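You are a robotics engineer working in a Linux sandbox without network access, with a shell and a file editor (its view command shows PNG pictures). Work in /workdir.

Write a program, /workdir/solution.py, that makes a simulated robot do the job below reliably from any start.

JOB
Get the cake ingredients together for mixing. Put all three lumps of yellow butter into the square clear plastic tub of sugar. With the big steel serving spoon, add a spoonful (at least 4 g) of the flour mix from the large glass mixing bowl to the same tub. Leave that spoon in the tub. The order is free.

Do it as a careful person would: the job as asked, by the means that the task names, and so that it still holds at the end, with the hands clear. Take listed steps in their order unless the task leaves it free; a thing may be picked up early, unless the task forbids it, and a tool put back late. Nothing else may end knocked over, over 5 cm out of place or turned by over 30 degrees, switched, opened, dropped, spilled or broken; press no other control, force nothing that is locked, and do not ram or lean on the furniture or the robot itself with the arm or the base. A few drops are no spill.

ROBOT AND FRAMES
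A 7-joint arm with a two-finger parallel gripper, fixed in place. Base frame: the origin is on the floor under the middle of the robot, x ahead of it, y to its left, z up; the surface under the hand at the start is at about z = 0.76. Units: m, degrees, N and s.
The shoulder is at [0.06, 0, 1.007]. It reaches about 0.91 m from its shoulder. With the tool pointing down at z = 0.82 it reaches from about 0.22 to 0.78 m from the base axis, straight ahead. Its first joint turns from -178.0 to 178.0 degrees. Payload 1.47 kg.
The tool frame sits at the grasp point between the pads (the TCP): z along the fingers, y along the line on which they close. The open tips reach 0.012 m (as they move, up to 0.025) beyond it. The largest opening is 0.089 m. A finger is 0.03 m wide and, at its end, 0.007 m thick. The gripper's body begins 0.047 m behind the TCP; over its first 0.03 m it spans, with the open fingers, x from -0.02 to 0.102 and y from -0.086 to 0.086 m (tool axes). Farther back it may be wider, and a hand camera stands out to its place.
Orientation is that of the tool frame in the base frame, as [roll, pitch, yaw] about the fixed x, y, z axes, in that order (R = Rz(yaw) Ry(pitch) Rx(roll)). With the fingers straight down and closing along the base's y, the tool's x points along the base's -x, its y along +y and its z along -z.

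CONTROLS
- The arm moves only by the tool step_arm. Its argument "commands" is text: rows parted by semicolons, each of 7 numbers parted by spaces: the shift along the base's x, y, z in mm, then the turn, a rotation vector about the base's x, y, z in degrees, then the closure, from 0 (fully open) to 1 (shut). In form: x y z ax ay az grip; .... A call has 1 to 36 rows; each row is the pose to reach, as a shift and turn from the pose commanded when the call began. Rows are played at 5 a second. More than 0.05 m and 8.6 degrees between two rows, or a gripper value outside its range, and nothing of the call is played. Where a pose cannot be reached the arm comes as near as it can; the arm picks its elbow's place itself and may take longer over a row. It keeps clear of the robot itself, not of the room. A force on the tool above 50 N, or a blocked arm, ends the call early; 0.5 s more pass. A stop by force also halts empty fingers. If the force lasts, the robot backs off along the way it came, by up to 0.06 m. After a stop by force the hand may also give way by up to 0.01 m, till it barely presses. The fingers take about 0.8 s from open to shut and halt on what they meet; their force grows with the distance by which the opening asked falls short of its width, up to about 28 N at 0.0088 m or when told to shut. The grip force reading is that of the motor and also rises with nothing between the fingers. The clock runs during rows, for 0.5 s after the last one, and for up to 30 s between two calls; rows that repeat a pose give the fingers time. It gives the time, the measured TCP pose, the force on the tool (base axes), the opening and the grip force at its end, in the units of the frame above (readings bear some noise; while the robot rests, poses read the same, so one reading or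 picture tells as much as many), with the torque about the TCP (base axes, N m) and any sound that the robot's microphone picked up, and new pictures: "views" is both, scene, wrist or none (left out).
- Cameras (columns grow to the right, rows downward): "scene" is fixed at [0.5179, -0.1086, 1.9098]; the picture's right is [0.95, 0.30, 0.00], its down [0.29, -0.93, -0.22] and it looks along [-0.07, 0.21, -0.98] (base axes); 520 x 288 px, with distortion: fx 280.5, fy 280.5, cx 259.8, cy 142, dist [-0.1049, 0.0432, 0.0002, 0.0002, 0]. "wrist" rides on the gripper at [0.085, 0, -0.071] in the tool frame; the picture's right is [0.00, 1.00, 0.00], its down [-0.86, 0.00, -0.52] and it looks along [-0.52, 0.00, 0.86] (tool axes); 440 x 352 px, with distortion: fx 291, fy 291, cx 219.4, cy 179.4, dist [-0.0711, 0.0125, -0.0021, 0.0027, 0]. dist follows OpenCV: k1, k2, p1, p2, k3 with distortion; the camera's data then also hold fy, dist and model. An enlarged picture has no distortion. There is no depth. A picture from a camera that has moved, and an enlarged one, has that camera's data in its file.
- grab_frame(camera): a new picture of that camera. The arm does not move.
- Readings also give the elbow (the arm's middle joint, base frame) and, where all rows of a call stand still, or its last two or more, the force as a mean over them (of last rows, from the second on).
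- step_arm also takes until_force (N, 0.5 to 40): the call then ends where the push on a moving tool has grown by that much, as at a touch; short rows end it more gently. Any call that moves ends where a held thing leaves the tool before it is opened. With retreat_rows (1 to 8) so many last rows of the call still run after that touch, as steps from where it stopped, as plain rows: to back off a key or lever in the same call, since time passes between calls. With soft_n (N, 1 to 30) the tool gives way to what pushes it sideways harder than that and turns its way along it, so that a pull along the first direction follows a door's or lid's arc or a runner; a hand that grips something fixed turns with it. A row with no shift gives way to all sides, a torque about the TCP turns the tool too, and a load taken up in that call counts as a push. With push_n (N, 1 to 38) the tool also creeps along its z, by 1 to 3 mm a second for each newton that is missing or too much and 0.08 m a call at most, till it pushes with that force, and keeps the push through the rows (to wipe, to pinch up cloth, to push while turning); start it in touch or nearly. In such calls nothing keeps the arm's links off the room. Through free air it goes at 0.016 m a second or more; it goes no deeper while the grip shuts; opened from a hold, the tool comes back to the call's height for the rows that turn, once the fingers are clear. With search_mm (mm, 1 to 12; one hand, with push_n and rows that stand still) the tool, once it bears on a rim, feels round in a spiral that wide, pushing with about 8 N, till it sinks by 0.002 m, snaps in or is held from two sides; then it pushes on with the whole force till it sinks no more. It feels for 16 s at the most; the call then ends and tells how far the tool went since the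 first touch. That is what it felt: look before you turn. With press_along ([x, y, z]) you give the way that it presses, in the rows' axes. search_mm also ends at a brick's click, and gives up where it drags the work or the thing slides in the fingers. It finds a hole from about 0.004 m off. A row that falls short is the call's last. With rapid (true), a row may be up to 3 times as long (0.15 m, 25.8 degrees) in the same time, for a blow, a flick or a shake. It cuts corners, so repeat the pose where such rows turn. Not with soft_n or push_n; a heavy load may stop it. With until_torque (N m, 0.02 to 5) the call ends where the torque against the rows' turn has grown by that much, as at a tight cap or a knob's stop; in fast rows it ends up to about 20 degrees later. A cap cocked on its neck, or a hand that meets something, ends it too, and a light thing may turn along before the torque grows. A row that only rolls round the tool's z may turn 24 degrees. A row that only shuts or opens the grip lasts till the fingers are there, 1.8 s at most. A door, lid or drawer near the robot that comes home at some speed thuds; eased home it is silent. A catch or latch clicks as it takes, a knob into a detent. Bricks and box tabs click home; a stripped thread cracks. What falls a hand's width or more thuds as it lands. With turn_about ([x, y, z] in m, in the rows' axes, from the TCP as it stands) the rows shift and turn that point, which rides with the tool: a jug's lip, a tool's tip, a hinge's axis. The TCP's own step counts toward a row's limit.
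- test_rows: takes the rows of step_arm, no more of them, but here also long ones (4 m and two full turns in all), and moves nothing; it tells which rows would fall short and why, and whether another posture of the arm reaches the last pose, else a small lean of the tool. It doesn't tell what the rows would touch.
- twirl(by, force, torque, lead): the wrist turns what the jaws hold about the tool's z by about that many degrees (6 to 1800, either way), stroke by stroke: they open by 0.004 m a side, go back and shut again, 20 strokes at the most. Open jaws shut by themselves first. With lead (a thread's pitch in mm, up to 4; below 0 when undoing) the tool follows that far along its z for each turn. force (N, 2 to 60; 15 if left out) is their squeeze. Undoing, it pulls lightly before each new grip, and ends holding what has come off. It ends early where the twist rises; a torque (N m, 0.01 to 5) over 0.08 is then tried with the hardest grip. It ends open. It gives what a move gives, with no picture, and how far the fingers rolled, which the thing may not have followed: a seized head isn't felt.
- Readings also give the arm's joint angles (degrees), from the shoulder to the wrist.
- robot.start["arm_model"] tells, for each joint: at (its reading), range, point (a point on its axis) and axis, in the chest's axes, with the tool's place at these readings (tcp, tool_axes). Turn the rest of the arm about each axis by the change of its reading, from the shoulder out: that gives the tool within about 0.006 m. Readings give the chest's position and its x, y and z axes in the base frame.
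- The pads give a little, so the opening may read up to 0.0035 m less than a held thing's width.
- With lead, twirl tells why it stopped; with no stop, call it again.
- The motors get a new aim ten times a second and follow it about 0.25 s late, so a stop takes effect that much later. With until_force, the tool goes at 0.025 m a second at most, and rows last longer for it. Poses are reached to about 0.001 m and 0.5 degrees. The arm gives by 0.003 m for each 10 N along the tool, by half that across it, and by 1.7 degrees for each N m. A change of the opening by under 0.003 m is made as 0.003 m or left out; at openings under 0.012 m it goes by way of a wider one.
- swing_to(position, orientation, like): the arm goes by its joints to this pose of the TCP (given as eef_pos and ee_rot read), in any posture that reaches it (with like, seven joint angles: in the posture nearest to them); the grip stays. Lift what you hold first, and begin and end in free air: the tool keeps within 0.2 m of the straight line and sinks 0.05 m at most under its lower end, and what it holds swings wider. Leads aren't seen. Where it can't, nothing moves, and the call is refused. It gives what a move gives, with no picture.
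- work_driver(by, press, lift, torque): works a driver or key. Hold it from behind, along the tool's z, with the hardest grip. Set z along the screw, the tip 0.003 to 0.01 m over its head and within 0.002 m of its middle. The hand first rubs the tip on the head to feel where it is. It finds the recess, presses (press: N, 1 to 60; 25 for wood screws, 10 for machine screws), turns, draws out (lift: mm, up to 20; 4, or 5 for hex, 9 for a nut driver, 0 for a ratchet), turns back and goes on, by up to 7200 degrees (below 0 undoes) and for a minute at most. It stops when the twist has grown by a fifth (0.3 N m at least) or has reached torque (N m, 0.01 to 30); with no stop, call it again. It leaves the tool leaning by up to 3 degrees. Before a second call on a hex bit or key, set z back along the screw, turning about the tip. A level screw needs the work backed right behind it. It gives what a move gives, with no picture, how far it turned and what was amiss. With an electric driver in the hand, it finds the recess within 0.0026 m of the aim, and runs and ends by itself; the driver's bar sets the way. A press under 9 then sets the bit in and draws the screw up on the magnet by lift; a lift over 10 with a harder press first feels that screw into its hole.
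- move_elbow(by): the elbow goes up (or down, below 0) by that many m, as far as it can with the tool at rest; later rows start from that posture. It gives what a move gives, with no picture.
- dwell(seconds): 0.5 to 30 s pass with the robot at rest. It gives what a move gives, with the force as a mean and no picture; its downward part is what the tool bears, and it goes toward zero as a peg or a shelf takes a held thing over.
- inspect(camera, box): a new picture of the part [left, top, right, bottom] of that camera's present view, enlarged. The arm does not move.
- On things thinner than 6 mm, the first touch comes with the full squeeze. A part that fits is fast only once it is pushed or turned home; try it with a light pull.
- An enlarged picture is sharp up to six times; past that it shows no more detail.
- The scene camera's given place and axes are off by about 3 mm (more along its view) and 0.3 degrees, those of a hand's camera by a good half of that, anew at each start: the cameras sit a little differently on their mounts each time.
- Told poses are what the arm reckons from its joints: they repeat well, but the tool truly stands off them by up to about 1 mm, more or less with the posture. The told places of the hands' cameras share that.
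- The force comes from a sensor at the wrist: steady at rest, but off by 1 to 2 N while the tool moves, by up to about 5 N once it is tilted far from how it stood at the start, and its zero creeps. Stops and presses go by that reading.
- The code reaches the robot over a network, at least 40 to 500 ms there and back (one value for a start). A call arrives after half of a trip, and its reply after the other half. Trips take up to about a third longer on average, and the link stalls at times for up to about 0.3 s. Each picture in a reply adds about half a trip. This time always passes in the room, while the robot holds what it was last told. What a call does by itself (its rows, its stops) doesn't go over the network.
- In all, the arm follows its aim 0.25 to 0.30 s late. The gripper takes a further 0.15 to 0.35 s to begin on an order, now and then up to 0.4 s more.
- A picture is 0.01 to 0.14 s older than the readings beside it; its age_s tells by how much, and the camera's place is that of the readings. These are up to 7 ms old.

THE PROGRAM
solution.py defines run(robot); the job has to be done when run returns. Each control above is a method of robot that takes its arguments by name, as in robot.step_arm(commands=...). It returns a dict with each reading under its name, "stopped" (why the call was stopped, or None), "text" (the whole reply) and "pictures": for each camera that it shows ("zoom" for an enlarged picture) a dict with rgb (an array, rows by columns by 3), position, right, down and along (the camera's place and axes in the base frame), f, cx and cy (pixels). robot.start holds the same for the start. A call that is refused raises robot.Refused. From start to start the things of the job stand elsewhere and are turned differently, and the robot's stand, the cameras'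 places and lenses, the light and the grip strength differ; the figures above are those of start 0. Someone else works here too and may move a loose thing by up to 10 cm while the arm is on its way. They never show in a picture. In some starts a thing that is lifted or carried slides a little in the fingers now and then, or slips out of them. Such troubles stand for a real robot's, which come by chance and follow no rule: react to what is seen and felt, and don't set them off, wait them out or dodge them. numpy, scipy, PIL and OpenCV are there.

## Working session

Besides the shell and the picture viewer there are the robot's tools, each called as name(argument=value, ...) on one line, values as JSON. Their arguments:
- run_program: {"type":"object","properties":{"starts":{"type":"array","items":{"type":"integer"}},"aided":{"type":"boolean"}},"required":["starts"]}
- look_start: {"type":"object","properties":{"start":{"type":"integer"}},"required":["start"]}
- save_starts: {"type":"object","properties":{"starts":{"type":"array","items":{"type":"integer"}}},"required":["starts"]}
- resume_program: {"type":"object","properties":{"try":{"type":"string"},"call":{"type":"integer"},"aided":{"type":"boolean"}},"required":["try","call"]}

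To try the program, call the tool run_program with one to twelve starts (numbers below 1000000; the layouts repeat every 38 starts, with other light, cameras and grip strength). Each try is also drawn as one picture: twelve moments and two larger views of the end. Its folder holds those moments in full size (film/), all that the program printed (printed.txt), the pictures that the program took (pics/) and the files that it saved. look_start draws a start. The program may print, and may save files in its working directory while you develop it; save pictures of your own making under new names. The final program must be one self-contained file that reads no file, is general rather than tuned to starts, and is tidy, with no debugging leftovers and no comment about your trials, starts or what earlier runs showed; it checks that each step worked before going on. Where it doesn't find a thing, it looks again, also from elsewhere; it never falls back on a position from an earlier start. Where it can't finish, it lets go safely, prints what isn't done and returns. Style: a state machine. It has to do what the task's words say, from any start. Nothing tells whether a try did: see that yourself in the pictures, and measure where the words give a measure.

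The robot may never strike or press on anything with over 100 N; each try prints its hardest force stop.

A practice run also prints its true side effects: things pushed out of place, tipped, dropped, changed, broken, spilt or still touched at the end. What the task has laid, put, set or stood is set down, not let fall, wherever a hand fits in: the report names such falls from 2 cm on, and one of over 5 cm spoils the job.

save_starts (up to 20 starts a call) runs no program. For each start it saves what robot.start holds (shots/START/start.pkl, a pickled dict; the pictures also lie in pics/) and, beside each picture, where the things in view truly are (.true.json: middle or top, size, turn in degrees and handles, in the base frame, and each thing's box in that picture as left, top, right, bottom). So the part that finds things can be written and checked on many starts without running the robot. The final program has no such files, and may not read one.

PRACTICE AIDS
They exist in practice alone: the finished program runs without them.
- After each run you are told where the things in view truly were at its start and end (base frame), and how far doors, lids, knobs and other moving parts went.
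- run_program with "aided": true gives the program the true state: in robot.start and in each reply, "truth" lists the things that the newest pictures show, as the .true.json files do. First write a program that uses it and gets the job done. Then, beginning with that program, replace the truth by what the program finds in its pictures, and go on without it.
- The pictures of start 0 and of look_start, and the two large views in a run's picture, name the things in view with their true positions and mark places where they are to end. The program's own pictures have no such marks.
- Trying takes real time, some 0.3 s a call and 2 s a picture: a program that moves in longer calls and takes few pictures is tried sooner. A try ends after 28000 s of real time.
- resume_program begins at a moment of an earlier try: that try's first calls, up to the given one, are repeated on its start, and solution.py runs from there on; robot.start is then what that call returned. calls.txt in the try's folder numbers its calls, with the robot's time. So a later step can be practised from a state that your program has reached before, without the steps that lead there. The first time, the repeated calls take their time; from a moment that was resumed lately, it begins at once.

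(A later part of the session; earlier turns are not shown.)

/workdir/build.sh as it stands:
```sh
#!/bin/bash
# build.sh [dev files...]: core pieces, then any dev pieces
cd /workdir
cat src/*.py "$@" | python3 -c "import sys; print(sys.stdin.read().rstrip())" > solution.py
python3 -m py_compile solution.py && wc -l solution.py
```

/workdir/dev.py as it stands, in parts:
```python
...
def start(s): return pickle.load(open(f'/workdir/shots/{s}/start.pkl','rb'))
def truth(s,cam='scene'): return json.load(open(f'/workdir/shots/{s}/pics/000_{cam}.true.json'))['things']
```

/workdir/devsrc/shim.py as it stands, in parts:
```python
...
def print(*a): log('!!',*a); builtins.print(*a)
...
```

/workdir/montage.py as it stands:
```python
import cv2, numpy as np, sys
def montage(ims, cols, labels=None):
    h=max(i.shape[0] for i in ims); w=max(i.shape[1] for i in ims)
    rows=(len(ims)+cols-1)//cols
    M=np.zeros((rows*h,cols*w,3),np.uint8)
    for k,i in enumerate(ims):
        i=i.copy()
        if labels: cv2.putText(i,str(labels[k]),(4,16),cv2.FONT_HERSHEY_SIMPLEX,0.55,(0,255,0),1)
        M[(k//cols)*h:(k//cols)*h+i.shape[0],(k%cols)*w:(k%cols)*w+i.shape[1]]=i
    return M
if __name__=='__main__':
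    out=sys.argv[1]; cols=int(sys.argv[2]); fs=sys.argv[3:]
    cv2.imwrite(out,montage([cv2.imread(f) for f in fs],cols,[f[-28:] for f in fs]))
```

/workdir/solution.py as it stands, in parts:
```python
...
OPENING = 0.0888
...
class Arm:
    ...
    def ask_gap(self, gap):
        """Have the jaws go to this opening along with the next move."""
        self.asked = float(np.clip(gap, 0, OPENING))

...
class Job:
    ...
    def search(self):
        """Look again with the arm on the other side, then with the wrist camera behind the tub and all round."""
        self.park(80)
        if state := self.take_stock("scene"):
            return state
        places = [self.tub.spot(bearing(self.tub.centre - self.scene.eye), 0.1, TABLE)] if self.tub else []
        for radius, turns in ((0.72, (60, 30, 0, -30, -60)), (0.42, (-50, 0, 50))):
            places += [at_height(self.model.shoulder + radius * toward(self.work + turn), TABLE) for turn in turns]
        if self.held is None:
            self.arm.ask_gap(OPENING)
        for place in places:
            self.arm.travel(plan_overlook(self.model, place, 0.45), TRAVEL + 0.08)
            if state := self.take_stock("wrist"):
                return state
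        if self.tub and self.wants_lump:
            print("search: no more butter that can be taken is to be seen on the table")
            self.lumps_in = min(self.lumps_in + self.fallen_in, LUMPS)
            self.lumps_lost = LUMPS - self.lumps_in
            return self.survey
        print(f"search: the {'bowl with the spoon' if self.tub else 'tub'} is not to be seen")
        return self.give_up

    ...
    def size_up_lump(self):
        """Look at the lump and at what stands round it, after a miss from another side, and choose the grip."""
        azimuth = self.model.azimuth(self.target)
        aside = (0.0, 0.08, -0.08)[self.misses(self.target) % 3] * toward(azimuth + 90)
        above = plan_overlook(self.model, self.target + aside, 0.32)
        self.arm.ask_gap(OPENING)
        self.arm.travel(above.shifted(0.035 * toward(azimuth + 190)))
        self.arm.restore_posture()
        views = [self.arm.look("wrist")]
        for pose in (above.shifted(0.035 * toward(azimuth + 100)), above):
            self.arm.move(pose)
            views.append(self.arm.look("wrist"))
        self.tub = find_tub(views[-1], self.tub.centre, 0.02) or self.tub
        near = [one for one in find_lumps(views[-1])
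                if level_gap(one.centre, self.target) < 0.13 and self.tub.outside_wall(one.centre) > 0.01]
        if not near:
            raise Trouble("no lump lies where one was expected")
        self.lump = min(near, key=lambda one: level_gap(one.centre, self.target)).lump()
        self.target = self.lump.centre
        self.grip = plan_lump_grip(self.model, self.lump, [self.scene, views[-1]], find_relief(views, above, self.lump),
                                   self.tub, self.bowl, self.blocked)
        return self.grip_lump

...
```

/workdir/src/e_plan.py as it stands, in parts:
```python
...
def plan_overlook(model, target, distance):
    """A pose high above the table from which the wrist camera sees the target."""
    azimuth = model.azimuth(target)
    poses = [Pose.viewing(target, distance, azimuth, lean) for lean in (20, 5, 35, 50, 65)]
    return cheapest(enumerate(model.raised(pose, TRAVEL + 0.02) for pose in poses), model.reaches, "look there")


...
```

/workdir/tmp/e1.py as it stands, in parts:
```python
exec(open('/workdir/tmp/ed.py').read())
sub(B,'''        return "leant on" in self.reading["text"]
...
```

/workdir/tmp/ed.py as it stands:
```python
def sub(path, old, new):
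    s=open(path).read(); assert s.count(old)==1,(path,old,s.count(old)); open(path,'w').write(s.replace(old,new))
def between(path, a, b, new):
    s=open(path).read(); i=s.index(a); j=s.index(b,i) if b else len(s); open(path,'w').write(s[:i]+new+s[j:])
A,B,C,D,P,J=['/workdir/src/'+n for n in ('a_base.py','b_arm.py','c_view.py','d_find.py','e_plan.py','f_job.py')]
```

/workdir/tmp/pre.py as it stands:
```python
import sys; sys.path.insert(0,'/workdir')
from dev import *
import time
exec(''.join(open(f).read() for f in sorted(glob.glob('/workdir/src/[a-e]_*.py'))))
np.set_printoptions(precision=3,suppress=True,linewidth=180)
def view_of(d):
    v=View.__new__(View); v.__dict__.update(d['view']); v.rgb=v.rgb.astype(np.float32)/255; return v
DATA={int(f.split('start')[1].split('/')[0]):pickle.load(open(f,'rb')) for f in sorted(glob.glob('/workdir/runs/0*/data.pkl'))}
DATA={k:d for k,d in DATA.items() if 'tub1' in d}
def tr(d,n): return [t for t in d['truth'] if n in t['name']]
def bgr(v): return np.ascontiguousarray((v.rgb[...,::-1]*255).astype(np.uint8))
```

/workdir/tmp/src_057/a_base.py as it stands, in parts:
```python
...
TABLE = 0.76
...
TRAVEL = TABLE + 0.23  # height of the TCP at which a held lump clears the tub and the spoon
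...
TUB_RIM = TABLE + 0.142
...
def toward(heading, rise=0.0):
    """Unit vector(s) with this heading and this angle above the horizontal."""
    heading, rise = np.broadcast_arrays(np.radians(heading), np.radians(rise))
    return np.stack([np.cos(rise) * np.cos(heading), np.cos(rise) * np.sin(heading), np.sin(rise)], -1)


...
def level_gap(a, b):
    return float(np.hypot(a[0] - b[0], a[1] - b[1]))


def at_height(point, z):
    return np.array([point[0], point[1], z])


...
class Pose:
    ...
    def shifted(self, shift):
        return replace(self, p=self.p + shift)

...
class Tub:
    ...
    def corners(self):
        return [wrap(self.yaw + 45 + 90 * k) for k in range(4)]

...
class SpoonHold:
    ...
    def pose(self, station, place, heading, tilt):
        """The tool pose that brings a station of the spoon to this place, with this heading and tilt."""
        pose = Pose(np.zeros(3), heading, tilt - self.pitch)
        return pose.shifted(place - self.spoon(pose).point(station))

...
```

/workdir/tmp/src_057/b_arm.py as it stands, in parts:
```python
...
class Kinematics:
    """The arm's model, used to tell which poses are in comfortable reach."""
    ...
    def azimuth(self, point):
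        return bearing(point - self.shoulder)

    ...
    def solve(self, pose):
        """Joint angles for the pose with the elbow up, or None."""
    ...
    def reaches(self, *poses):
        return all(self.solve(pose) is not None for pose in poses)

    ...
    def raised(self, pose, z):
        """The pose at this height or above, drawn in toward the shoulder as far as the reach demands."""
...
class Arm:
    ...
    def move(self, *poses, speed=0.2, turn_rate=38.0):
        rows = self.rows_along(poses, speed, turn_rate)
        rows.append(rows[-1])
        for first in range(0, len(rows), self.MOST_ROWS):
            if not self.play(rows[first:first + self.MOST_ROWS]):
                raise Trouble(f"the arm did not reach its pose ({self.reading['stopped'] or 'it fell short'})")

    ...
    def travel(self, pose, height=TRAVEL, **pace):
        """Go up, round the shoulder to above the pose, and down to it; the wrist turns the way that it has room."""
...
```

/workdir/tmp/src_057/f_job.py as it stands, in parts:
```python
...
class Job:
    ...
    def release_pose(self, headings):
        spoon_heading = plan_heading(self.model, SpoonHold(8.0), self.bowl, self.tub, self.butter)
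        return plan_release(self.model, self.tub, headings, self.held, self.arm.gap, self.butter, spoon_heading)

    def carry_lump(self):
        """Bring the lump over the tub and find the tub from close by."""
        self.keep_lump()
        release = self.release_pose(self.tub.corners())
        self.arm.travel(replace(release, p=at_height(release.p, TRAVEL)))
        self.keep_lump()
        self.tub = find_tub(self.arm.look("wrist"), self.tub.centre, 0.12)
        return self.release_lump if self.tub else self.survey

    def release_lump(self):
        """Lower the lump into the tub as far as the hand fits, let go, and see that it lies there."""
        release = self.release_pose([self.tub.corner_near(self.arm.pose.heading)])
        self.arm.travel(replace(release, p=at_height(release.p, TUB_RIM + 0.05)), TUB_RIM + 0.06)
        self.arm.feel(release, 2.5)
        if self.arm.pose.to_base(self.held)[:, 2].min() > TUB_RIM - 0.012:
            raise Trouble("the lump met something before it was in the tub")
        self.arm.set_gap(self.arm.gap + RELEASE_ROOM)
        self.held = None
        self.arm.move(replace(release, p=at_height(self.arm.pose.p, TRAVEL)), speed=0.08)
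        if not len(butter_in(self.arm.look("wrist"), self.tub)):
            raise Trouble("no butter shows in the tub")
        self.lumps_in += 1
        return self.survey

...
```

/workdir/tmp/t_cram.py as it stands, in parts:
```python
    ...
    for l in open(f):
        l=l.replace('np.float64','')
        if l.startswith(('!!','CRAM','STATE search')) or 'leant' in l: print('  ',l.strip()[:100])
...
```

```bash
cd /workdir && python3 - <<'E'
exec(open('tmp/ed.py').read())
sub(J,"""        release = self.release_pose(self.tub.corners())
        self.arm.travel(replace(release, p=at_height(release.p, TRAVEL)))
""","""        self.arm.travel(self.model.raised(self.release_pose(self.tub.corners()), TRAVEL))
""")
sub(J,"""        self.arm.travel(replace(release, p=at_height(release.p, TUB_RIM + 0.05)), TUB_RIM + 0.06)
""","""        above = replace(release, p=at_height(release.p, TUB_RIM + 0.05))
        self.arm.travel(above, TUB_RIM + 0.06)
""")
sub(J,"""        self.arm.move(replace(release, p=at_height(self.arm.pose.p, TRAVEL)), speed=0.08)
""","""        self.arm.move(above, self.model.raised(above, TRAVEL), speed=0.08)
""")
E
cat > tmp/t_reach.py <<'E'
exec(open('/workdir/tmp/pre.py').read())
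# other poses that are moved to without a reach check: the side views, and the hover over the tub
for s in range(int(sys.argv[1]),38,2):
  T=truth(s); K=Kinematics(start(s)); bad=[]
  for t in [t for t in T if 'butter piece' in t['name']]:
    c=np.array(t['centre']); az=K.azimuth(c)
    for aside in (0,0.08,-0.08):
      ab=plan_overlook(K,c+aside*toward(az+90),0.32)
      for a in (190,100):
        p=ab.shifted(0.035*toward(az+a))
        if not K.reaches(p): bad.append((round(level_gap(c,K.shoulder),2),aside,a,ab.lean))
  if bad: print(s,bad)
for r in (0.17,0.2,0.23,0.26,0.3):
    c=at_height(K.shoulder+r*toward(45),TABLE+0.024); ab=plan_overlook(K,c,0.32); print(r,ab.lean,[None if (q:=K.solve(p)) is None else q.round() for p in (ab,ab.shifted(0.035*toward(235)))])
print(K.low,K.high)
E
(python3 tmp/t_reach.py 0 > tmp/o0.txt & python3 tmp/t_reach.py 1 > tmp/o1.txt; wait); cat tmp/o0.txt tmp/o1.txt
```

```text
0.17 20 [array([ 45., -91.,   0., 166.,  -0.,  84.,   0.]), array([  41., -100.,   -1.,  166.,    1.,   93.,   -4.])]
0.2 20 [array([ 45., -82.,   0., 165.,  -0.,  76.,   0.]), array([ 42., -92.,  -0., 166.,   1.,  85.,  -3.])]
0.23 20 [array([ 45., -73.,   0., 164.,  -0.,  69.,   0.]), array([ 43., -83.,  -0., 166.,   1.,  77.,  -3.])]
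0.26 20 [array([ 45., -64.,   0., 161.,  -0.,  63.,   0.]), array([ 43., -74.,  -0., 164.,   1.,  70.,  -2.])]
0.3 20 [array([ 45., -53.,   0., 157.,  -0.,  56.,   0.]), array([ 43., -62.,  -0., 161.,   1.,  62.,  -2.])]
[-163. -104. -163.   34. -163.  -83. -163.] [163. 106. 163. 169. 163. 166. 163.]
0.17 20 [array([ 45., -91.,   0., 166.,  -0.,  84.,   0.]), array([  41., -100.,   -0.,  166.,    1.,   94.,   -4.])]
0.2 20 [array([ 45., -82.,   0., 165.,  -0.,  76.,   0.]), array([ 42., -92.,  -0., 166.,   1.,  85.,  -3.])]
0.23 20 [array([ 45., -73.,   0., 164.,  -0.,  69.,   0.]), array([ 43., -83.,  -0., 166.,   1.,  77.,  -3.])]
0.26 20 [array([ 45., -64.,   0., 161.,  -0.,  63.,   0.]), array([ 43., -74.,  -0., 164.,   1.,  70.,  -2.])]
0.3 20 [array([ 45., -53.,   0., 157.,  -0.,  56.,   0.]), array([ 43., -62.,  -0., 161.,   1.,  62.,  -2.])]
[-163. -104. -163.   34. -163.  -83. -163.] [163. 106. 163. 169. 163. 166. 163.]
```

```bash
cd /workdir && python3 - <<'E'
exec(open('tmp/ed.py').read())
sub(J,"""        self.arm.ask_gap(OPENING)
        self.arm.travel(above.shifted(0.035 * toward(azimuth + 190)))
""","""        roomy = azimuth + (190 if level_gap(self.target, self.model.shoulder) > 0.4 else 10)
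        self.arm.ask_gap(OPENING)
        self.arm.travel(above.shifted(0.035 * toward(roomy)))
""")
sub(J,"toward(azimuth + 100)), above):","toward(roomy - 90)), above):")
E
./build.sh; awk 'length>120' solution.py; cp solution.py tmp/final_061.py; rm -rf tmp/src_061; cp -r src tmp/src_061; md5sum solution.py; python3 -c "print([(s,s%38) for s in range(234,246)])"
```

```text
1661 solution.py
e54902c3a912182cff429880ee144993  solution.py
[(234, 6), (235, 7), (236, 8), (237, 9), (238, 10), (239, 11), (240, 12), (241, 13), (242, 14), (243, 15), (244, 16), (245, 17)]
```

run_program(starts=[234,235,236,237,238,239,240,241,242,243,244,245])

```text
start 234: the program ran to its end; ended at 889 s after 379 calls; force stops 1, the hardest at 55 N; side effects: none; picture: runs/061_start234/film.png
truly, at the start (base frame, m): butter piece middle [0.275, 0.17, 0.784], turned 104.0 degrees; clear plastic tub middle [0.532, -0.023, 0.831], turned 73.0 degrees; butter piece middle [0.641, 0.014, 0.789], turned -4.0 degrees; butter piece middle [0.763, 0.285, 0.782], turned -143.0 degrees; steel serving spoon middle [0.702, -0.26, 0.833], turned -173.0 degrees; large glass mixing bowl middle [0.654, -0.267, 0.813], turned -90.0 degrees
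truly, at the end (base frame, m): butter piece middle [0.567, -0.026, 0.79], turned 128.0 degrees; clear plastic tub middle [0.566, -0.041, 0.831], turned 89.0 degrees; butter piece middle [0.641, 0.014, 0.789], turned -4.0 degrees; butter piece middle [0.592, -0.063, 0.792], turned -152.0 degrees; steel serving spoon middle [0.59, -0.018, 0.865], turned -136.0 degrees; large glass mixing bowl middle [0.654, -0.267, 0.813], turned -90.0 degrees; salt mill plunger middle [0.718, 0.151, 0.878], slid to -0.0 (shut 0.0, open 0.016); baking powder lid middle [0.794, -0.198, 0.857], turned -105.0 degrees; steel salt mill middle [0.718, 0.151, 0.812], turned -90.0 degrees; strawberry middle [0.776, 0.06, 0.781], turned 8.0 degrees; strawberry middle [0.797, 0.028, 0.78], turned -134.0 degrees; strawberry middle [0.817, 0.014, 0.788], turned -168.0 degrees; white baking powder tub middle [0.794, -0.198, 0.81], turned -105.0 degrees; strawberry middle [0.794, 0.078, 0.784], turned 71.0 degrees; gold butter wrapper middle [0.798, -0.099, 0.788], turned -112.0 degrees; strawberry middle [0.814, 0.049, 0.784], turned -62.0 degrees
truly, parts that move: salt mill plunger slides from 0 (shut) to 16 (open) mm: -0 at the start, -0 to -0 on the way, -0 at the end; kitchen scale tare button slides from 0 (shut) to 2 (open) mm: -0 at the start, -0 to -0 on the way, -0 at the end
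grip_lump: the lump is no longer where it was seen
grip_lump: something was in the way as the fingers went round the lump
grip_lump: the lump is no longer where it was seen
size_up_lump: no lump lies where one was expected
grip_lump: the lump is no longer where it was seen
grip_lump: the lump is no longer where it was seen
grip_lump: the lump is no longer where it was seen
grip_lump: the lump is no longer where it was seen
grip_lump: the arm did not reach its pose (stopped in row 21: the force on the tool passed its limit at 55 N (the readings are from after the stop); the commanded pose is now the measured one)
grip_lump: the arm did not reach its pose (it fell short)
recover: the arm did not reach its pose (it fell short)
search: no more butter that can be taken is to be seen on the table
Not done. Not known to be in the tub: 1 of the lumps of butter.

start 235: the program ran to its end; ended at 379 s after 176 calls; force stops 0; side effects: none; picture: runs/061_start235/film.png
truly, at the start (base frame, m): butter piece middle [0.363, 0.347, 0.784], turned -140.0 degrees; clear plastic tub middle [0.505, 0.09, 0.831], turned 122.0 degrees; butter piece middle [0.672, 0.166, 0.789], turned 75.0 degrees; butter piece middle [0.51, 0.285, 0.782], turned 70.0 degrees; steel serving spoon middle [0.702, -0.11, 0.833], turned -173.0 degrees; large glass mixing bowl middle [0.654, -0.117, 0.813], turned -90.0 degrees
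truly, at the end (base frame, m): butter piece middle [0.523, 0.094, 0.792], turned -157.0 degrees; clear plastic tub middle [0.505, 0.09, 0.831], turned 122.0 degrees; butter piece middle [0.488, 0.065, 0.822], turned 61.0 degrees; butter piece middle [0.476, 0.102, 0.797], turned 88.0 degrees; steel serving spoon middle [0.496, 0.058, 0.866], turned 77.0 degrees; large glass mixing bowl middle [0.654, -0.117, 0.813], turned -90.0 degrees; salt mill plunger middle [0.718, 0.3, 0.878], slid to -0.0 (shut 0.0, open 0.016); baking powder lid middle [0.794, -0.048, 0.857], turned -105.0 degrees; steel salt mill middle [0.718, 0.3, 0.812], turned -90.0 degrees; white baking powder tub middle [0.794, -0.048, 0.81], turned -105.0 degrees; strawberry middle [0.776, 0.21, 0.781], turned 8.0 degrees
truly, parts that move: salt mill plunger slides from 0 (shut) to 16 (open) mm: -0 at the start, -0 to -0 on the way, -0 at the end
grip_lump: the lump is no longer where it was seen
Done: the butter, a spoonful of flour and the spoon are in the tub.

start 236: the program ran to its end; ended at 401 s after 190 calls; force stops 0; side effects: none; picture: runs/061_start236/film.png
truly, at the start (base frame, m): butter piece middle [0.292, 0.365, 0.784], turned 159.0 degrees; clear plastic tub middle [0.454, 0.218, 0.831], turned 80.0 degrees; butter piece middle [0.56, 0.374, 0.789], turned 45.0 degrees; butter piece middle [0.661, 0.196, 0.782], turned -45.0 degrees; steel serving spoon middle [0.702, -0.06, 0.833], turned -173.0 degrees; large glass mixing bowl middle [0.654, -0.067, 0.813], turned -90.0 degrees
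truly, at the end (base frame, m): butter piece middle [0.477, 0.187, 0.803], turned 119.0 degrees; clear plastic tub middle [0.454, 0.218, 0.831], turned 80.0 degrees; butter piece middle [0.465, 0.223, 0.804], turned 125.0 degrees; butter piece middle [0.425, 0.209, 0.798], turned -52.0 degrees; steel serving spoon middle [0.472, 0.192, 0.865], turned 123.0 degrees; large glass mixing bowl middle [0.654, -0.067, 0.813], turned -90.0 degrees; salt mill plunger middle [0.718, 0.35, 0.878], slid to -0.0 (shut 0.0, open 0.016); steel salt mill middle [0.718, 0.35, 0.812], turned -90.0 degrees
truly, parts that move: salt mill plunger slides from 0 (shut) to 16 (open) mm: -0 at the start, -0 to -0 on the way, -0 at the end
grip_lump: the lump is no longer where it was seen
Done: the butter, a spoonful of flour and the spoon are in the tub.

start 237: the program ran to its end; ended at 327 s after 153 calls; force stops 0; side effects: none; picture: runs/061_start237/film.png
truly, at the start (base frame, m): butter piece middle [0.444, 0.213, 0.784], turned -1.0 degrees; clear plastic tub middle [0.468, 0.009, 0.831], turned 27.0 degrees; butter piece middle [0.328, 0.234, 0.789], turned -58.0 degrees; butter piece middle [0.595, 0.234, 0.782], turned -125.0 degrees; steel serving spoon middle [0.702, -0.26, 0.833], turned -173.0 degrees; large glass mixing bowl middle [0.654, -0.267, 0.813], turned -90.0 degrees
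truly, at the end (base frame, m): butter piece middle [0.491, -0.003, 0.801], turned -29.0 degrees; clear plastic tub middle [0.467, 0.009, 0.831], turned 27.0 degrees; butter piece middle [0.443, -0.003, 0.791], turned -157.0 degrees; butter piece middle [0.479, 0.042, 0.799], turned 131.0 degrees; steel serving spoon middle [0.48, 0.045, 0.877], turned -108.0 degrees; large glass mixing bowl middle [0.654, -0.267, 0.813], turned -90.0 degrees; steel salt mill middle [0.718, 0.151, 0.812], turned -90.0 degrees
truly, parts that move: salt mill plunger slides from 0 (shut) to 16 (open) mm: -0 at the start, -0 to -0 on the way, -0 at the end
Done: the butter, a spoonful of flour and the spoon are in the tub.

start 238: the program ran to its end; ended at 341 s after 148 calls; force stops 0; side effects: none; picture: runs/061_start238/film.png
truly, at the start (base frame, m): butter piece middle [0.529, 0.471, 0.784], turned 84.0 degrees; clear plastic tub middle [0.492, 0.192, 0.831], turned -125.0 degrees; butter piece middle [0.691, 0.305, 0.789], turned 103.0 degrees; butter piece middle [0.712, 0.499, 0.782], turned -33.0 degrees; steel serving spoon middle [0.752, -0.01, 0.833], turned -173.0 degrees; large glass mixing bowl middle [0.704, -0.017, 0.813], turned -90.0 degrees
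truly, at the end (base frame, m): butter piece middle [0.486, 0.195, 0.791], turned -13.0 degrees; clear plastic tub middle [0.493, 0.191, 0.831], turned -125.0 degrees; butter piece middle [0.527, 0.201, 0.819], turned 115.0 degrees; butter piece middle [0.497, 0.162, 0.797], turned -1.0 degrees; steel serving spoon middle [0.497, 0.158, 0.87], turned 101.0 degrees; large glass mixing bowl middle [0.704, -0.017, 0.813], turned -90.0 degrees; salt mill plunger middle [0.768, 0.4, 0.878], slid to -0.0 (shut 0.0, open 0.016)
truly, parts that move: salt mill plunger slides from 0 (shut) to 16 (open) mm: -0 at the start, -0 to -0 on the way, -0 at the end
Done: the butter, a spoonful of flour and the spoon are in the tub.

start 239: the program ran to its end; ended at 321 s after 154 calls; force stops 0; side effects: none; picture: runs/061_start239/film.png
truly, at the start (base frame, m): butter piece middle [0.391, 0.332, 0.784], turned 57.0 degrees; clear plastic tub middle [0.598, 0.282, 0.831], turned -103.0 degrees; butter piece middle [0.36, 0.519, 0.789], turned -142.0 degrees; butter piece middle [0.698, 0.501, 0.782], turned 3.0 degrees; steel serving spoon middle [0.702, -0.06, 0.833], turned -173.0 degrees; large glass mixing bowl middle [0.654, -0.067, 0.813], turned -90.0 degrees
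truly, at the end (base frame, m): butter piece middle [0.631, 0.296, 0.794], turned 152.0 degrees; clear plastic tub middle [0.599, 0.282, 0.831], turned -103.0 degrees; butter piece middle [0.586, 0.268, 0.803], turned -40.0 degrees; butter piece middle [0.619, 0.248, 0.802], turned 146.0 degrees; steel serving spoon middle [0.617, 0.257, 0.868], turned 123.0 degrees; large glass mixing bowl middle [0.654, -0.067, 0.813], turned -90.0 degrees; salt mill plunger middle [0.718, 0.35, 0.878], slid to -0.0 (shut 0.0, open 0.016); steel salt mill middle [0.718, 0.35, 0.812], turned -90.0 degrees; strawberry middle [0.807, 0.301, 0.797], turned -40.0 degrees; strawberry middle [0.776, 0.26, 0.781], turned 8.0 degrees; strawberry middle [0.78, 0.304, 0.781], turned 33.0 degrees; strawberry middle [0.794, 0.278, 0.784], turned 71.0 degrees; strawberry middle [0.827, 0.275, 0.804], turned 44.0 degrees; strawberry middle [0.797, 0.228, 0.78], turned -134.0 degrees; strawberry middle [0.814, 0.249, 0.784], turned -62.0 degrees; strawberry middle [0.841, 0.305, 0.805], turned 156.0 degrees
truly, parts that move: salt mill plunger slides from 0 (shut) to 16 (open) mm: -0 at the start, -0 to -0 on the way, -0 at the end
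Done: the butter, a spoonful of flour and the spoon are in the tub.

start 240: the program ran to its end; ended at 438 s after 178 calls; force stops 0; side effects: none; picture: runs/061_start240/film.png
truly, at the start (base frame, m): butter piece middle [0.58, 0.41, 0.784], turned -69.0 degrees; clear plastic tub middle [0.6, 0.102, 0.831], turned 146.0 degrees; butter piece middle [0.351, 0.357, 0.789], turned 1.0 degrees; butter piece middle [0.442, 0.145, 0.782], turned -35.0 degrees; steel serving spoon middle [0.702, -0.11, 0.833], turned -173.0 degrees; large glass mixing bowl middle [0.654, -0.117, 0.813], turned -90.0 degrees
truly, at the end (base frame, m): butter piece middle [0.565, 0.099, 0.79], turned -71.0 degrees; clear plastic tub middle [0.599, 0.102, 0.831], turned 146.0 degrees; butter piece middle [0.62, 0.101, 0.804], turned -80.0 degrees; butter piece middle [0.596, 0.065, 0.799], turned 30.0 degrees; steel serving spoon middle [0.604, 0.068, 0.87], turned 102.0 degrees; large glass mixing bowl middle [0.654, -0.117, 0.813], turned -90.0 degrees; salt mill plunger middle [0.718, 0.301, 0.878], slid to -0.0 (shut 0.0, open 0.016); baking powder lid middle [0.794, -0.048, 0.857], turned -105.0 degrees; steel salt mill middle [0.718, 0.301, 0.812], turned -90.0 degrees; strawberry middle [0.776, 0.21, 0.781], turned 8.0 degrees; white baking powder tub middle [0.794, -0.048, 0.81], turned -105.0 degrees; strawberry middle [0.797, 0.178, 0.78], turned -134.0 degrees; strawberry middle [0.817, 0.164, 0.788], turned -168.0 degrees; gold butter wrapper middle [0.798, 0.051, 0.788], turned -112.0 degrees; strawberry middle [0.794, 0.228, 0.784], turned 71.0 degrees; strawberry middle [0.814, 0.199, 0.784], turned -62.0 degrees
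truly, parts that move: salt mill plunger slides from 0 (shut) to 16 (open) mm: -0 at the start, -0 to -0 on the way, -0 at the end
grip_lump: the lump is no longer where it was seen
Done: the butter, a spoonful of flour and the spoon are in the tub.

start 241: the program ran to its end; ended at 353 s after 180 calls; force stops 0; side effects: none; picture: runs/061_start241/film.png
truly, at the start (base frame, m): butter piece middle [0.473, 0.265, 0.784], turned 78.0 degrees; clear plastic tub middle [0.588, 0.134, 0.831], turned -11.0 degrees; butter piece middle [0.654, 0.342, 0.789], turned 81.0 degrees; butter piece middle [0.584, 0.249, 0.782], turned -118.0 degrees; steel serving spoon middle [0.702, -0.11, 0.833], turned -173.0 degrees; large glass mixing bowl middle [0.654, -0.117, 0.813], turned -90.0 degrees
truly, at the end (base frame, m): butter piece middle [0.588, 0.124, 0.788], turned -14.0 degrees; clear plastic tub middle [0.589, 0.134, 0.831], turned -11.0 degrees; butter piece middle [0.609, 0.106, 0.824], turned 137.0 degrees; butter piece middle [0.609, 0.158, 0.797], turned 167.0 degrees; steel serving spoon middle [0.607, 0.107, 0.867], turned 126.0 degrees; large glass mixing bowl middle [0.654, -0.117, 0.813], turned -90.0 degrees; salt mill plunger middle [0.718, 0.3, 0.878], slid to -0.0 (shut 0.0, open 0.016); steel salt mill middle [0.718, 0.3, 0.812], turned -90.0 degrees; baking powder lid middle [0.794, -0.048, 0.857], turned -105.0 degrees; strawberry middle [0.776, 0.21, 0.781], turned 8.0 degrees; strawberry middle [0.797, 0.178, 0.78], turned -134.0 degrees; strawberry middle [0.817, 0.164, 0.788], turned -168.0 degrees; strawberry middle [0.794, 0.228, 0.784], turned 71.0 degrees; strawberry middle [0.807, 0.251, 0.797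], turned -40.0 degrees; strawberry middle [0.827, 0.225, 0.804], turned 44.0 degrees; strawberry middle [0.814, 0.199, 0.784], turned -62.0 degrees
truly, parts that move: salt mill plunger slides from 0 (shut) to 16 (open) mm: -0 at the start, -0 to -0 on the way, -0 at the end
Done: the butter, a spoonful of flour and the spoon are in the tub.

start 242: the program ran to its end; ended at 332 s after 153 calls; force stops 0; side effects: none; picture: runs/061_start242/film.png
truly, at the start (base frame, m): butter piece middle [0.438, 0.429, 0.784], turned -94.0 degrees; clear plastic tub middle [0.535, 0.126, 0.831], turned 33.0 degrees; butter piece middle [0.722, 0.387, 0.789], turned -130.0 degrees; butter piece middle [0.753, 0.044, 0.782], turned -70.0 degrees; steel serving spoon middle [0.752, -0.11, 0.833], turned -173.0 degrees; large glass mixing bowl middle [0.704, -0.117, 0.813], turned -90.0 degrees
truly, at the end (base frame, m): butter piece middle [0.504, 0.132, 0.813], turned -176.0 degrees; clear plastic tub middle [0.535, 0.125, 0.831], turned 33.0 degrees; butter piece middle [0.541, 0.143, 0.791], turned -134.0 degrees; butter piece middle [0.565, 0.107, 0.802], turned 109.0 degrees; steel serving spoon middle [0.544, 0.157, 0.867], turned -105.0 degrees; large glass mixing bowl middle [0.704, -0.117, 0.813], turned -90.0 degrees; salt mill plunger middle [0.768, 0.3, 0.878], slid to -0.0 (shut 0.0, open 0.016); steel salt mill middle [0.768, 0.3, 0.812], turned -90.0 degrees; baking powder lid middle [0.844, -0.048, 0.857], turned -105.0 degrees; strawberry middle [0.826, 0.21, 0.781], turned 8.0 degrees
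truly, parts that move: salt mill plunger slides from 0 (shut) to 16 (open) mm: -0 at the start, -0 to -0 on the way, -0 at the end
Done: the butter, a spoonful of flour and the spoon are in the tub.

start 243: the program ran to its end; ended at 309 s after 149 calls; force stops 0; side effects: none; picture: runs/061_start243/film.png
truly, at the start (base frame, m): butter piece middle [0.645, 0.403, 0.784], turned -92.0 degrees; clear plastic tub middle [0.487, 0.063, 0.831], turned 130.0 degrees; butter piece middle [0.612, 0.336, 0.789], turned 28.0 degrees; butter piece middle [0.499, 0.211, 0.782], turned 108.0 degrees; steel serving spoon middle [0.752, -0.11, 0.833], turned -173.0 degrees; large glass mixing bowl middle [0.704, -0.117, 0.813], turned -90.0 degrees
truly, at the end (base frame, m): butter piece middle [0.447, 0.057, 0.822], turned -54.0 degrees; clear plastic tub middle [0.487, 0.063, 0.831], turned 130.0 degrees; butter piece middle [0.491, 0.069, 0.788], turned 89.0 degrees; butter piece middle [0.479, 0.023, 0.806], turned 26.0 degrees; steel serving spoon middle [0.484, 0.028, 0.87], turned 85.0 degrees; large glass mixing bowl middle [0.704, -0.117, 0.813], turned -90.0 degrees
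truly, parts that move: salt mill plunger slides from 0 (shut) to 16 (open) mm: -0 at the start, -0 to -0 on the way, -0 at the end
Done: the butter, a spoonful of flour and the spoon are in the tub.

start 244: the program ran to its end; ended at 316 s after 146 calls; force stops 0; side effects: none; picture: runs/061_start244/film.png
truly, at the start (base frame, m): butter piece middle [0.333, 0.212, 0.784], turned 167.0 degrees; clear plastic tub middle [0.427, 0.067, 0.831], turned -105.0 degrees; butter piece middle [0.484, 0.366, 0.789], turned 170.0 degrees; butter piece middle [0.584, 0.472, 0.782], turned 96.0 degrees; steel serving spoon middle [0.702, -0.11, 0.833], turned -173.0 degrees; large glass mixing bowl middle [0.654, -0.117, 0.813], turned -90.0 degrees
truly, at the end (base frame, m): butter piece middle [0.452, 0.085, 0.792], turned 73.0 degrees; clear plastic tub middle [0.424, 0.064, 0.831], turned -105.0 degrees; butter piece middle [0.434, 0.035, 0.809], turned -143.0 degrees; butter piece middle [0.407, 0.073, 0.794], turned 121.0 degrees; steel serving spoon middle [0.454, 0.082, 0.872], turned -150.0 degrees; large glass mixing bowl middle [0.654, -0.117, 0.813], turned -90.0 degrees
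truly, parts that move: salt mill plunger slides from 0 (shut) to 16 (open) mm: -0 at the start, -0 to -0 on the way, -0 at the end; kitchen scale tare button slides from 0 (shut) to 2 (open) mm: -0 at the start, -0 to -0 on the way, -0 at the end
Done: the butter, a spoonful of flour and the spoon are in the tub.

start 245: the program ran to its end; ended at 351 s after 165 calls; force stops 0; side effects: none; picture: runs/061_start245/film.png
truly, at the start (base frame, m): butter piece middle [0.341, 0.314, 0.784], turned -88.0 degrees; clear plastic tub middle [0.579, 0.17, 0.831], turned -65.0 degrees; butter piece middle [0.553, 0.473, 0.789], turned -165.0 degrees; butter piece middle [0.655, 0.386, 0.782], turned 165.0 degrees; steel serving spoon middle [0.702, -0.06, 0.833], turned -173.0 degrees; large glass mixing bowl middle [0.654, -0.067, 0.813], turned -90.0 degrees
truly, at the end (base frame, m): butter piece middle [0.59, 0.142, 0.798], turned -68.0 degrees; clear plastic tub middle [0.579, 0.17, 0.831], turned -65.0 degrees; butter piece middle [0.595, 0.183, 0.788], turned 92.0 degrees; butter piece middle [0.55, 0.18, 0.812], turned 161.0 degrees; steel serving spoon middle [0.589, 0.205, 0.876], turned -109.0 degrees; large glass mixing bowl middle [0.654, -0.067, 0.813], turned -90.0 degrees; salt mill plunger middle [0.718, 0.351, 0.878], slid to -0.0 (shut 0.0, open 0.016); baking powder lid middle [0.794, 0.002, 0.857], turned -105.0 degrees; steel salt mill middle [0.718, 0.351, 0.812], turned -90.0 degrees; strawberry middle [0.776, 0.26, 0.781], turned 8.0 degrees; strawberry middle [0.797, 0.228, 0.78], turned -134.0 degrees; strawberry middle [0.817, 0.214, 0.788], turned -168.0 degrees; strawberry middle [0.794, 0.278, 0.784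], turned 71.0 degrees; strawberry middle [0.806, 0.301, 0.797], turned -40.0 degrees; strawberry middle [0.814, 0.249, 0.784], turned -62.0 degrees; strawberry middle [0.78, 0.304, 0.781], turned 33.0 degrees
truly, parts that move: salt mill plunger slides from 0 (shut) to 16 (open) mm: -0 at the start, -0 to -0 on the way, -0 at the end
grip_lump: the lump is no longer where it was seen
Done: the butter, a spoonful of flour and the spoon are in the tub.
```

```bash
cd /workdir && python3 - <<'E'
import cv2,glob,json,numpy as np
from montage import montage
n=sorted(glob.glob('runs/061_start234/pics/*wrist.png'))
keep=[]
for k in n:
    d=json.load(open(k[:-4]+'.json')); a=np.array(d['along']); r=np.array(d['right'])
    print(k[-13:],np.round(d['position'],3),'heading %.0f'%np.degrees(np.arctan2(r[1],r[0])+np.pi/2))
E
awk '{print $1,$2,$4}' runs/061_start234/calls.txt | grep -v step_arm | tr '\n' ';'
```

```text
000_wrist.png [ 0.297 -0.083  1.194] heading 180
009_wrist.png [0.666 0.004 1.106] heading 1
011_wrist.png [0.694 0.046 1.106] heading 1
014_wrist.png [0.701 0.012 1.106] heading 1
017_wrist.png [0.742 0.053 0.866] heading 21
019_wrist.png [0.742 0.054 0.812] heading 22
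033_wrist.png [0.34  0.235 1.105] heading 39
035_wrist.png [0.344 0.185 1.106] heading 39
037_wrist.png [0.318 0.208 1.106] heading 39
041_wrist.png [0.418 0.204 0.972] heading 13
044_wrist.png [0.372 0.193 0.84 ] heading 13
069_wrist.png [0.61  0.016 1.076] heading 27
075_wrist.png [0.608 0.015 1.075] heading 27
085_wrist.png [0.787 0.278 1.106] heading 21
087_wrist.png [0.798 0.327 1.106] heading 22
089_wrist.png [0.817 0.298 1.106] heading 22
092_wrist.png [0.768 0.294 0.959] heading 68
108_wrist.png [0.664 0.092 1.106] heading 9
110_wrist.png [0.692 0.134 1.106] heading 9
112_wrist.png [0.699 0.099 1.106] heading 9
115_wrist.png [0.755 0.028 0.888] heading 6
117_wrist.png [0.755 0.029 0.832] heading 6
132_wrist.png [0.755 0.359 1.106] heading 27
134_wrist.png [0.766 0.407 1.106] heading 27
136_wrist.png [0.784 0.377 1.106] heading 27
149_wrist.png [ 0.668 -0.084  1.106] heading -7
151_wrist.png [ 0.695 -0.043  1.106] heading -7
153_wrist.png [ 0.701 -0.078  1.106] heading -7
156_wrist.png [0.754 0.018 0.887] heading 4
158_wrist.png [0.755 0.019 0.832] heading 4
173_wrist.png [0.818 0.199 1.106] heading 15
175_wrist.png [0.83  0.246 1.105] heading 15
177_wrist.png [0.848 0.216 1.106] heading 15
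180_wrist.png [0.739 0.266 0.956] heading 32
182_wrist.png [0.739 0.266 0.901] heading 32
217_wrist.png [ 0.565 -0.086  1.086] heading -62
222_wrist.png [ 0.563 -0.085  1.086] heading -62
232_wrist.png [0.667 0.004 1.105] heading 1
234_wrist.png [0.694 0.045 1.106] heading 1
236_wrist.png [0.7   0.011 1.106] heading 1
239_wrist.png [0.749 0.052 0.889] heading 20
241_wrist.png [0.748 0.052 0.834] heading 20
254_wrist.png [0.665 0.092 1.105] heading 9
256_wrist.png [0.691 0.134 1.106] heading 9
258_wrist.png [0.698 0.1   1.106] heading 9
261_wrist.png [0.748 0.028 0.888] heading 6
263_wrist.png [0.748 0.028 0.833] heading 6
277_wrist.png [ 0.668 -0.084  1.106] heading -7
279_wrist.png [ 0.695 -0.044  1.106] heading -7
281_wrist.png [ 0.701 -0.078  1.106] heading -7
283_wrist.png [0.749 0.048 0.888] heading 19
286_wrist.png [0.749 0.048 0.832] heading 19
304_wrist.png [ 0.56  -0.128  1.202] heading -14
306_wrist.png [0.443 0.674 1.201] heading 60
308_wrist.png [0.73  0.392 1.202] heading 30
311_wrist.png [0.835 0.004 1.202] heading 0
314_wrist.png [ 0.551 -0.07   1.106] heading -8
316_wrist.png [ 0.584 -0.032  1.106] heading -7
318_wrist.png [ 0.585 -0.068  1.106] heading -8
337_wrist.png [ 0.581 -0.148  1.201] heading -16
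339_wrist.png [0.443 0.674 1.201] heading 60
341_wrist.png [0.73  0.392 1.201] heading 31
343_wrist.png [0.836 0.005 1.201] heading 0
347_wrist.png [0.585 0.026 1.105] heading 3
349_wrist.png [0.618 0.062 1.106] heading 3
351_wrist.png [0.62  0.027 1.106] heading 3
373_wrist.png [ 0.607 -0.156  1.202] heading -16
375_wrist.png [0.444 0.674 1.202] heading 60
377_wrist.png [0.729 0.391 1.201] heading 30
379_wrist.png [0.835 0.004 1.202] heading 0
382_wrist.png [ 0.733 -0.385  1.202] heading -30
384_wrist.png [ 0.451 -0.671  1.202] heading -60
386_wrist.png [ 0.387 -0.387  1.202] heading -50
388_wrist.png [0.566 0.002 1.202] heading 0
390_wrist.png [0.382 0.389 1.202] heading 50
398_wrist.png [ 0.724 -0.298  1.16 ] heading -24
403_wrist.png [ 0.775 -0.252  0.958] heading 6
405_wrist.png [ 0.742 -0.126  1.037] heading 44
407_wrist.png [0.68  0.068 1.036] heading 44
410_wrist.png [ 0.577 -0.03   1.076] heading 46
419_wrist.png [ 0.629 -0.044  1.217] heading -4
2 4.8 grab_frame;3 6.2 inspect;4 7.2 inspect;5 8.2 inspect;7 15.3 swing_to;8 15.4 grab_frame;10 17.2 grab_frame;12 18.9 grab_frame;14 30.5 grab_frame;16 33.8 grab_frame;18 37.8 dwell;22 46.7 grab_frame;23 48.2 inspect;24 49.0 inspect;26 57.3 swing_to;27 57.5 grab_frame;29 59.3 grab_frame;31 61.0 grab_frame;33 73.7 grab_frame;35 80.4 grab_frame;55 116.4 grab_frame;60 128.0 grab_frame;62 134.7 swing_to;63 134.8 grab_frame;64 135.9 inspect;65 137.0 inspect;67 145.8 swing_to;68 145.9 grab_frame;70 147.7 grab_frame;72 149.4 grab_frame;74 167.3 grab_frame;77 174.2 dwell;81 185.4 grab_frame;82 186.7 inspect;83 187.7 inspect;84 188.0 inspect;85 188.3 inspect;87 195.8 swing_to;88 195.9 grab_frame;90 197.8 grab_frame;92 199.5 grab_frame;94 209.7 grab_frame;96 213.0 grab_frame;98 217.0 dwell;102 226.9 grab_frame;103 228.2 inspect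;104 229.3 inspect;105 229.6 inspect;106 229.9 inspect;108 239.0 swing_to;109 239.1 grab_frame;111 241.0 grab_frame;113 242.6 grab_frame;114 244.8 dwell;117 254.8 swing_to;118 254.9 grab_frame;119 256.2 inspect;120 257.3 inspect;121 257.6 inspect;122 257.9 inspect;124 264.6 swing_to;125 264.7 grab_frame;127 266.6 grab_frame;129 268.3 grab_frame;131 279.4 grab_frame;133 282.7 grab_frame;135 286.7 dwell;139 297.3 swing_to;140 297.4 grab_frame;141 298.8 inspect;142 299.9 inspect;143 300.2 inspect;144 300.5 inspect;146 308.9 swing_to;147 309.1 grab_frame;149 310.9 grab_frame;151 312.6 grab_frame;153 331.6 grab_frame;155 334.9 grab_frame;187 391.4 grab_frame;192 403.0 grab_frame;194 411.5 swing_to;195 411.6 grab_frame;196 413.1 inspect;197 414.1 inspect;198 414.4 inspect;199 414.7 inspect;201 421.8 swing_to;202 421.9 grab_frame;204 423.8 grab_frame;206 425.4 grab_frame;208 436.6 grab_frame;210 439.9 grab_frame;212 443.9 dwell;216 453.3 grab_frame;217 454.6 inspect;218 455.4 inspect;219 455.7 inspect;220 456.0 inspect;222 463.6 swing_to;223 463.9 grab_frame;225 465.7 grab_frame;227 467.4 grab_frame;229 478.3 grab_frame;231 481.6 grab_frame;233 485.6 dwell;237 496.4 swing_to;238 496.5 grab_frame;239 497.8 inspect;240 498.8 inspect;241 499.1 inspect;242 499.3 inspect;244 506.0 swing_to;245 506.1 grab_frame;247 508.0 grab_frame;249 509.7 grab_frame;251 521.1 grab_frame;253 524.4 grab_frame;255 528.4 dwell;259 539.2 swing_to;260 539.3 grab_frame;261 540.6 inspect;262 541.7 inspect;263 542.0 inspect;265 551.7 swing_to;266 551.8 grab_frame;267 553.0 inspect;268 554.1 inspect;269 554.4 inspect;271 560.5 grab_frame;273 568.5 grab_frame;275 575.2 grab_frame;277 585.9 grab_frame;279 599.0 swing_to;280 599.1 grab_frame;282 600.9 grab_frame;284 602.6 grab_frame;286 621.5 dwell;290 633.0 swing_to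;291 633.1 grab_frame;292 634.5 inspect;293 635.5 inspect;294 635.8 inspect;296 645.4 swing_to;297 645.5 grab_frame;298 646.8 inspect;299 647.8 inspect;300 648.1 inspect;302 654.5 grab_frame;304 662.5 grab_frame;306 669.3 grab_frame;308 678.9 grab_frame;310 692.3 swing_to;311 692.4 grab_frame;313 694.2 grab_frame;315 695.9 grab_frame;317 713.2 dwell;320 723.8 dwell;324 733.9 swing_to;325 734.0 grab_frame;326 735.3 inspect;327 736.3 inspect;328 736.7 inspect;330 746.3 swing_to;331 746.4 grab_frame;332 747.7 inspect;333 748.7 inspect;334 749.0 inspect;336 755.4 grab_frame;338 763.5 grab_frame;340 770.2 grab_frame;342 780.2 grab_frame;344 788.6 grab_frame;346 796.1 grab_frame;348 803.4 grab_frame;350 813.0 grab_frame;352 819.3 grab_frame;354 833.8 swing_to;355 833.9 grab_frame;356 835.2 inspect;358 842.0 swing_to;359 842.0 grab_frame;364 853.5 grab_frame;366 859.2 grab_frame;368 863.1 grab_frame;370 870.7 dwell;371 870.8 grab_frame;379 888.7 grab_frame;
```

View /workdir/runs/061_start234/film.png

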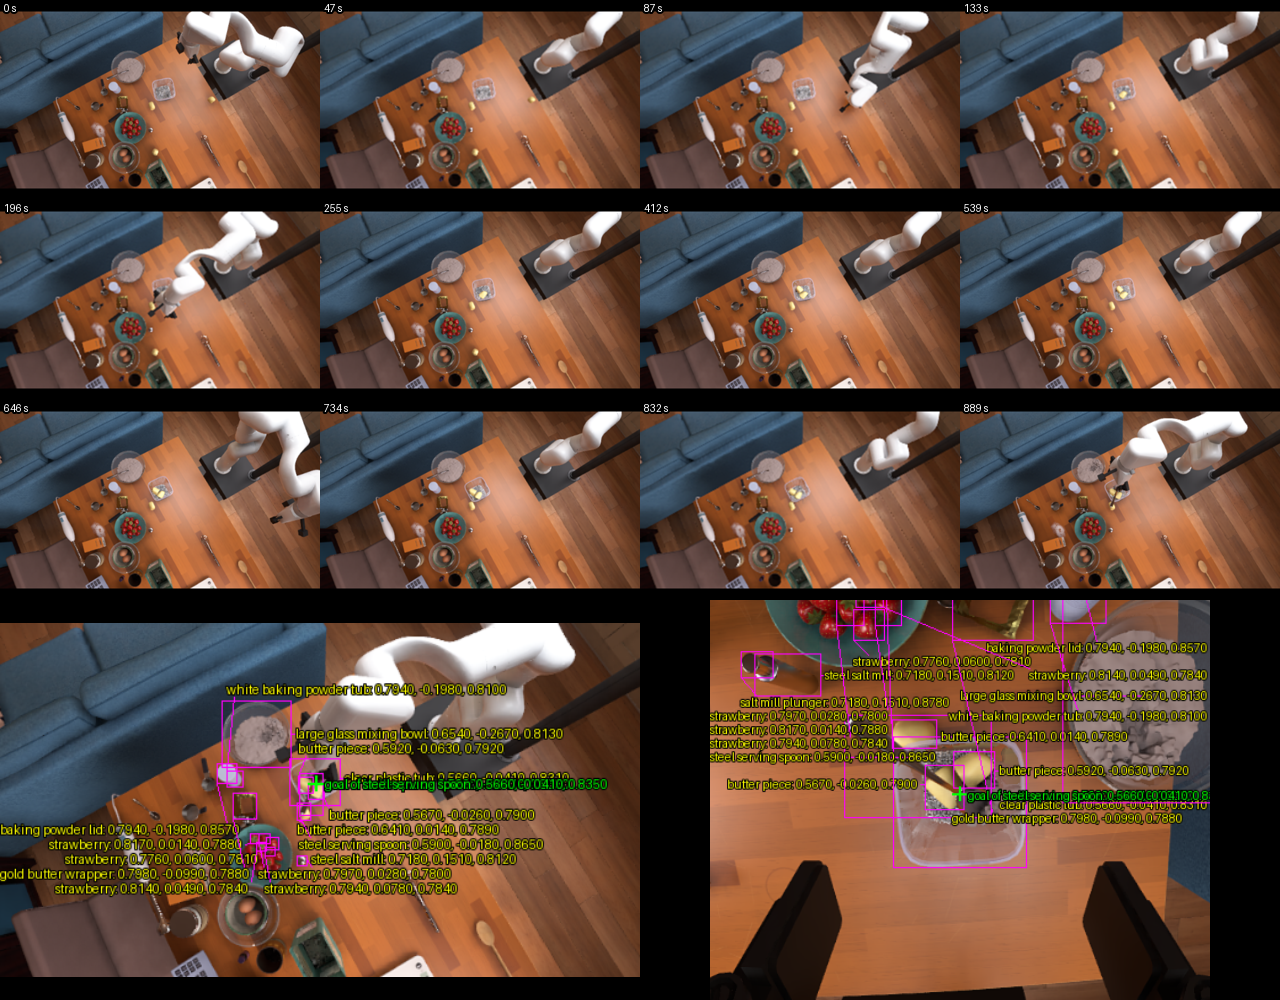

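```bash
cd /workdir && python3 - <<'E'
import cv2
from montage import montage
n=['014','017','019','089','092','112','117','136','158','241','286','318','351','177','180','182']
ims=[cv2.imread(f'runs/061_start234/pics/{k}_wrist.png') for k in n]
cv2.imwrite('tmp/m.png',montage(ims,4,n))
E
ls -d runs/*start{6,44,82,120,158,196} 2>/dev/null; grep -h "Grip(" runs/*start{120,158,196}/log.txt 2>/dev/null | sed 's/np.float64//g' | grep "0.6[34]" | cut -c1-330
```

```text
runs/009_start44
runs/010_start44
runs/012_start6
runs/018_start6
runs/030_start120
runs/034_start158
runs/041_start196
runs/052_start196
   -> (Lump(centre=array([0.276, 0.175, 0.782]), yaw=(16.315212602779315), half=((0.020147509689674898), (0.01973677342569565), (0.021759310464848892))), Grip(pose=Pose(p=array([0.276, 0.175, 0.794]), heading=(16.315212602779315), lean=(-30.0)), entry=Pose(p=array([0.322, 0.188, 0.926]), heading=(16.315212602779315), lean=(-30.0
   -> (Lump(centre=array([0.644, 0.017, 0.788]), yaw=(81.41173756127846), half=((0.026325913911827377), (0.02066457549723478), (0.028431987024773567))), Grip(pose=Pose(p=array([0.644, 0.017, 0.793]), heading=(381.41173756127847), lean=(-30.0)), entry=Pose(p=array([0.644, 0.017, 0.848]), heading=(381.41173756127847), lean=(-30.0)
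   -> (Lump(centre=array([0.766, 0.288, 0.783]), yaw=(24.954190438523074), half=((0.02168808766728359), (0.018196415032339715), (0.02342313468066628))), Grip(pose=Pose(p=array([0.766, 0.288, 0.795]), heading=(24.954190438523074), lean=(35.0)), entry=Pose(p=array([0.766, 0.288, 0.85 ]), heading=(24.954190438523074), lean=(35.0)),
```

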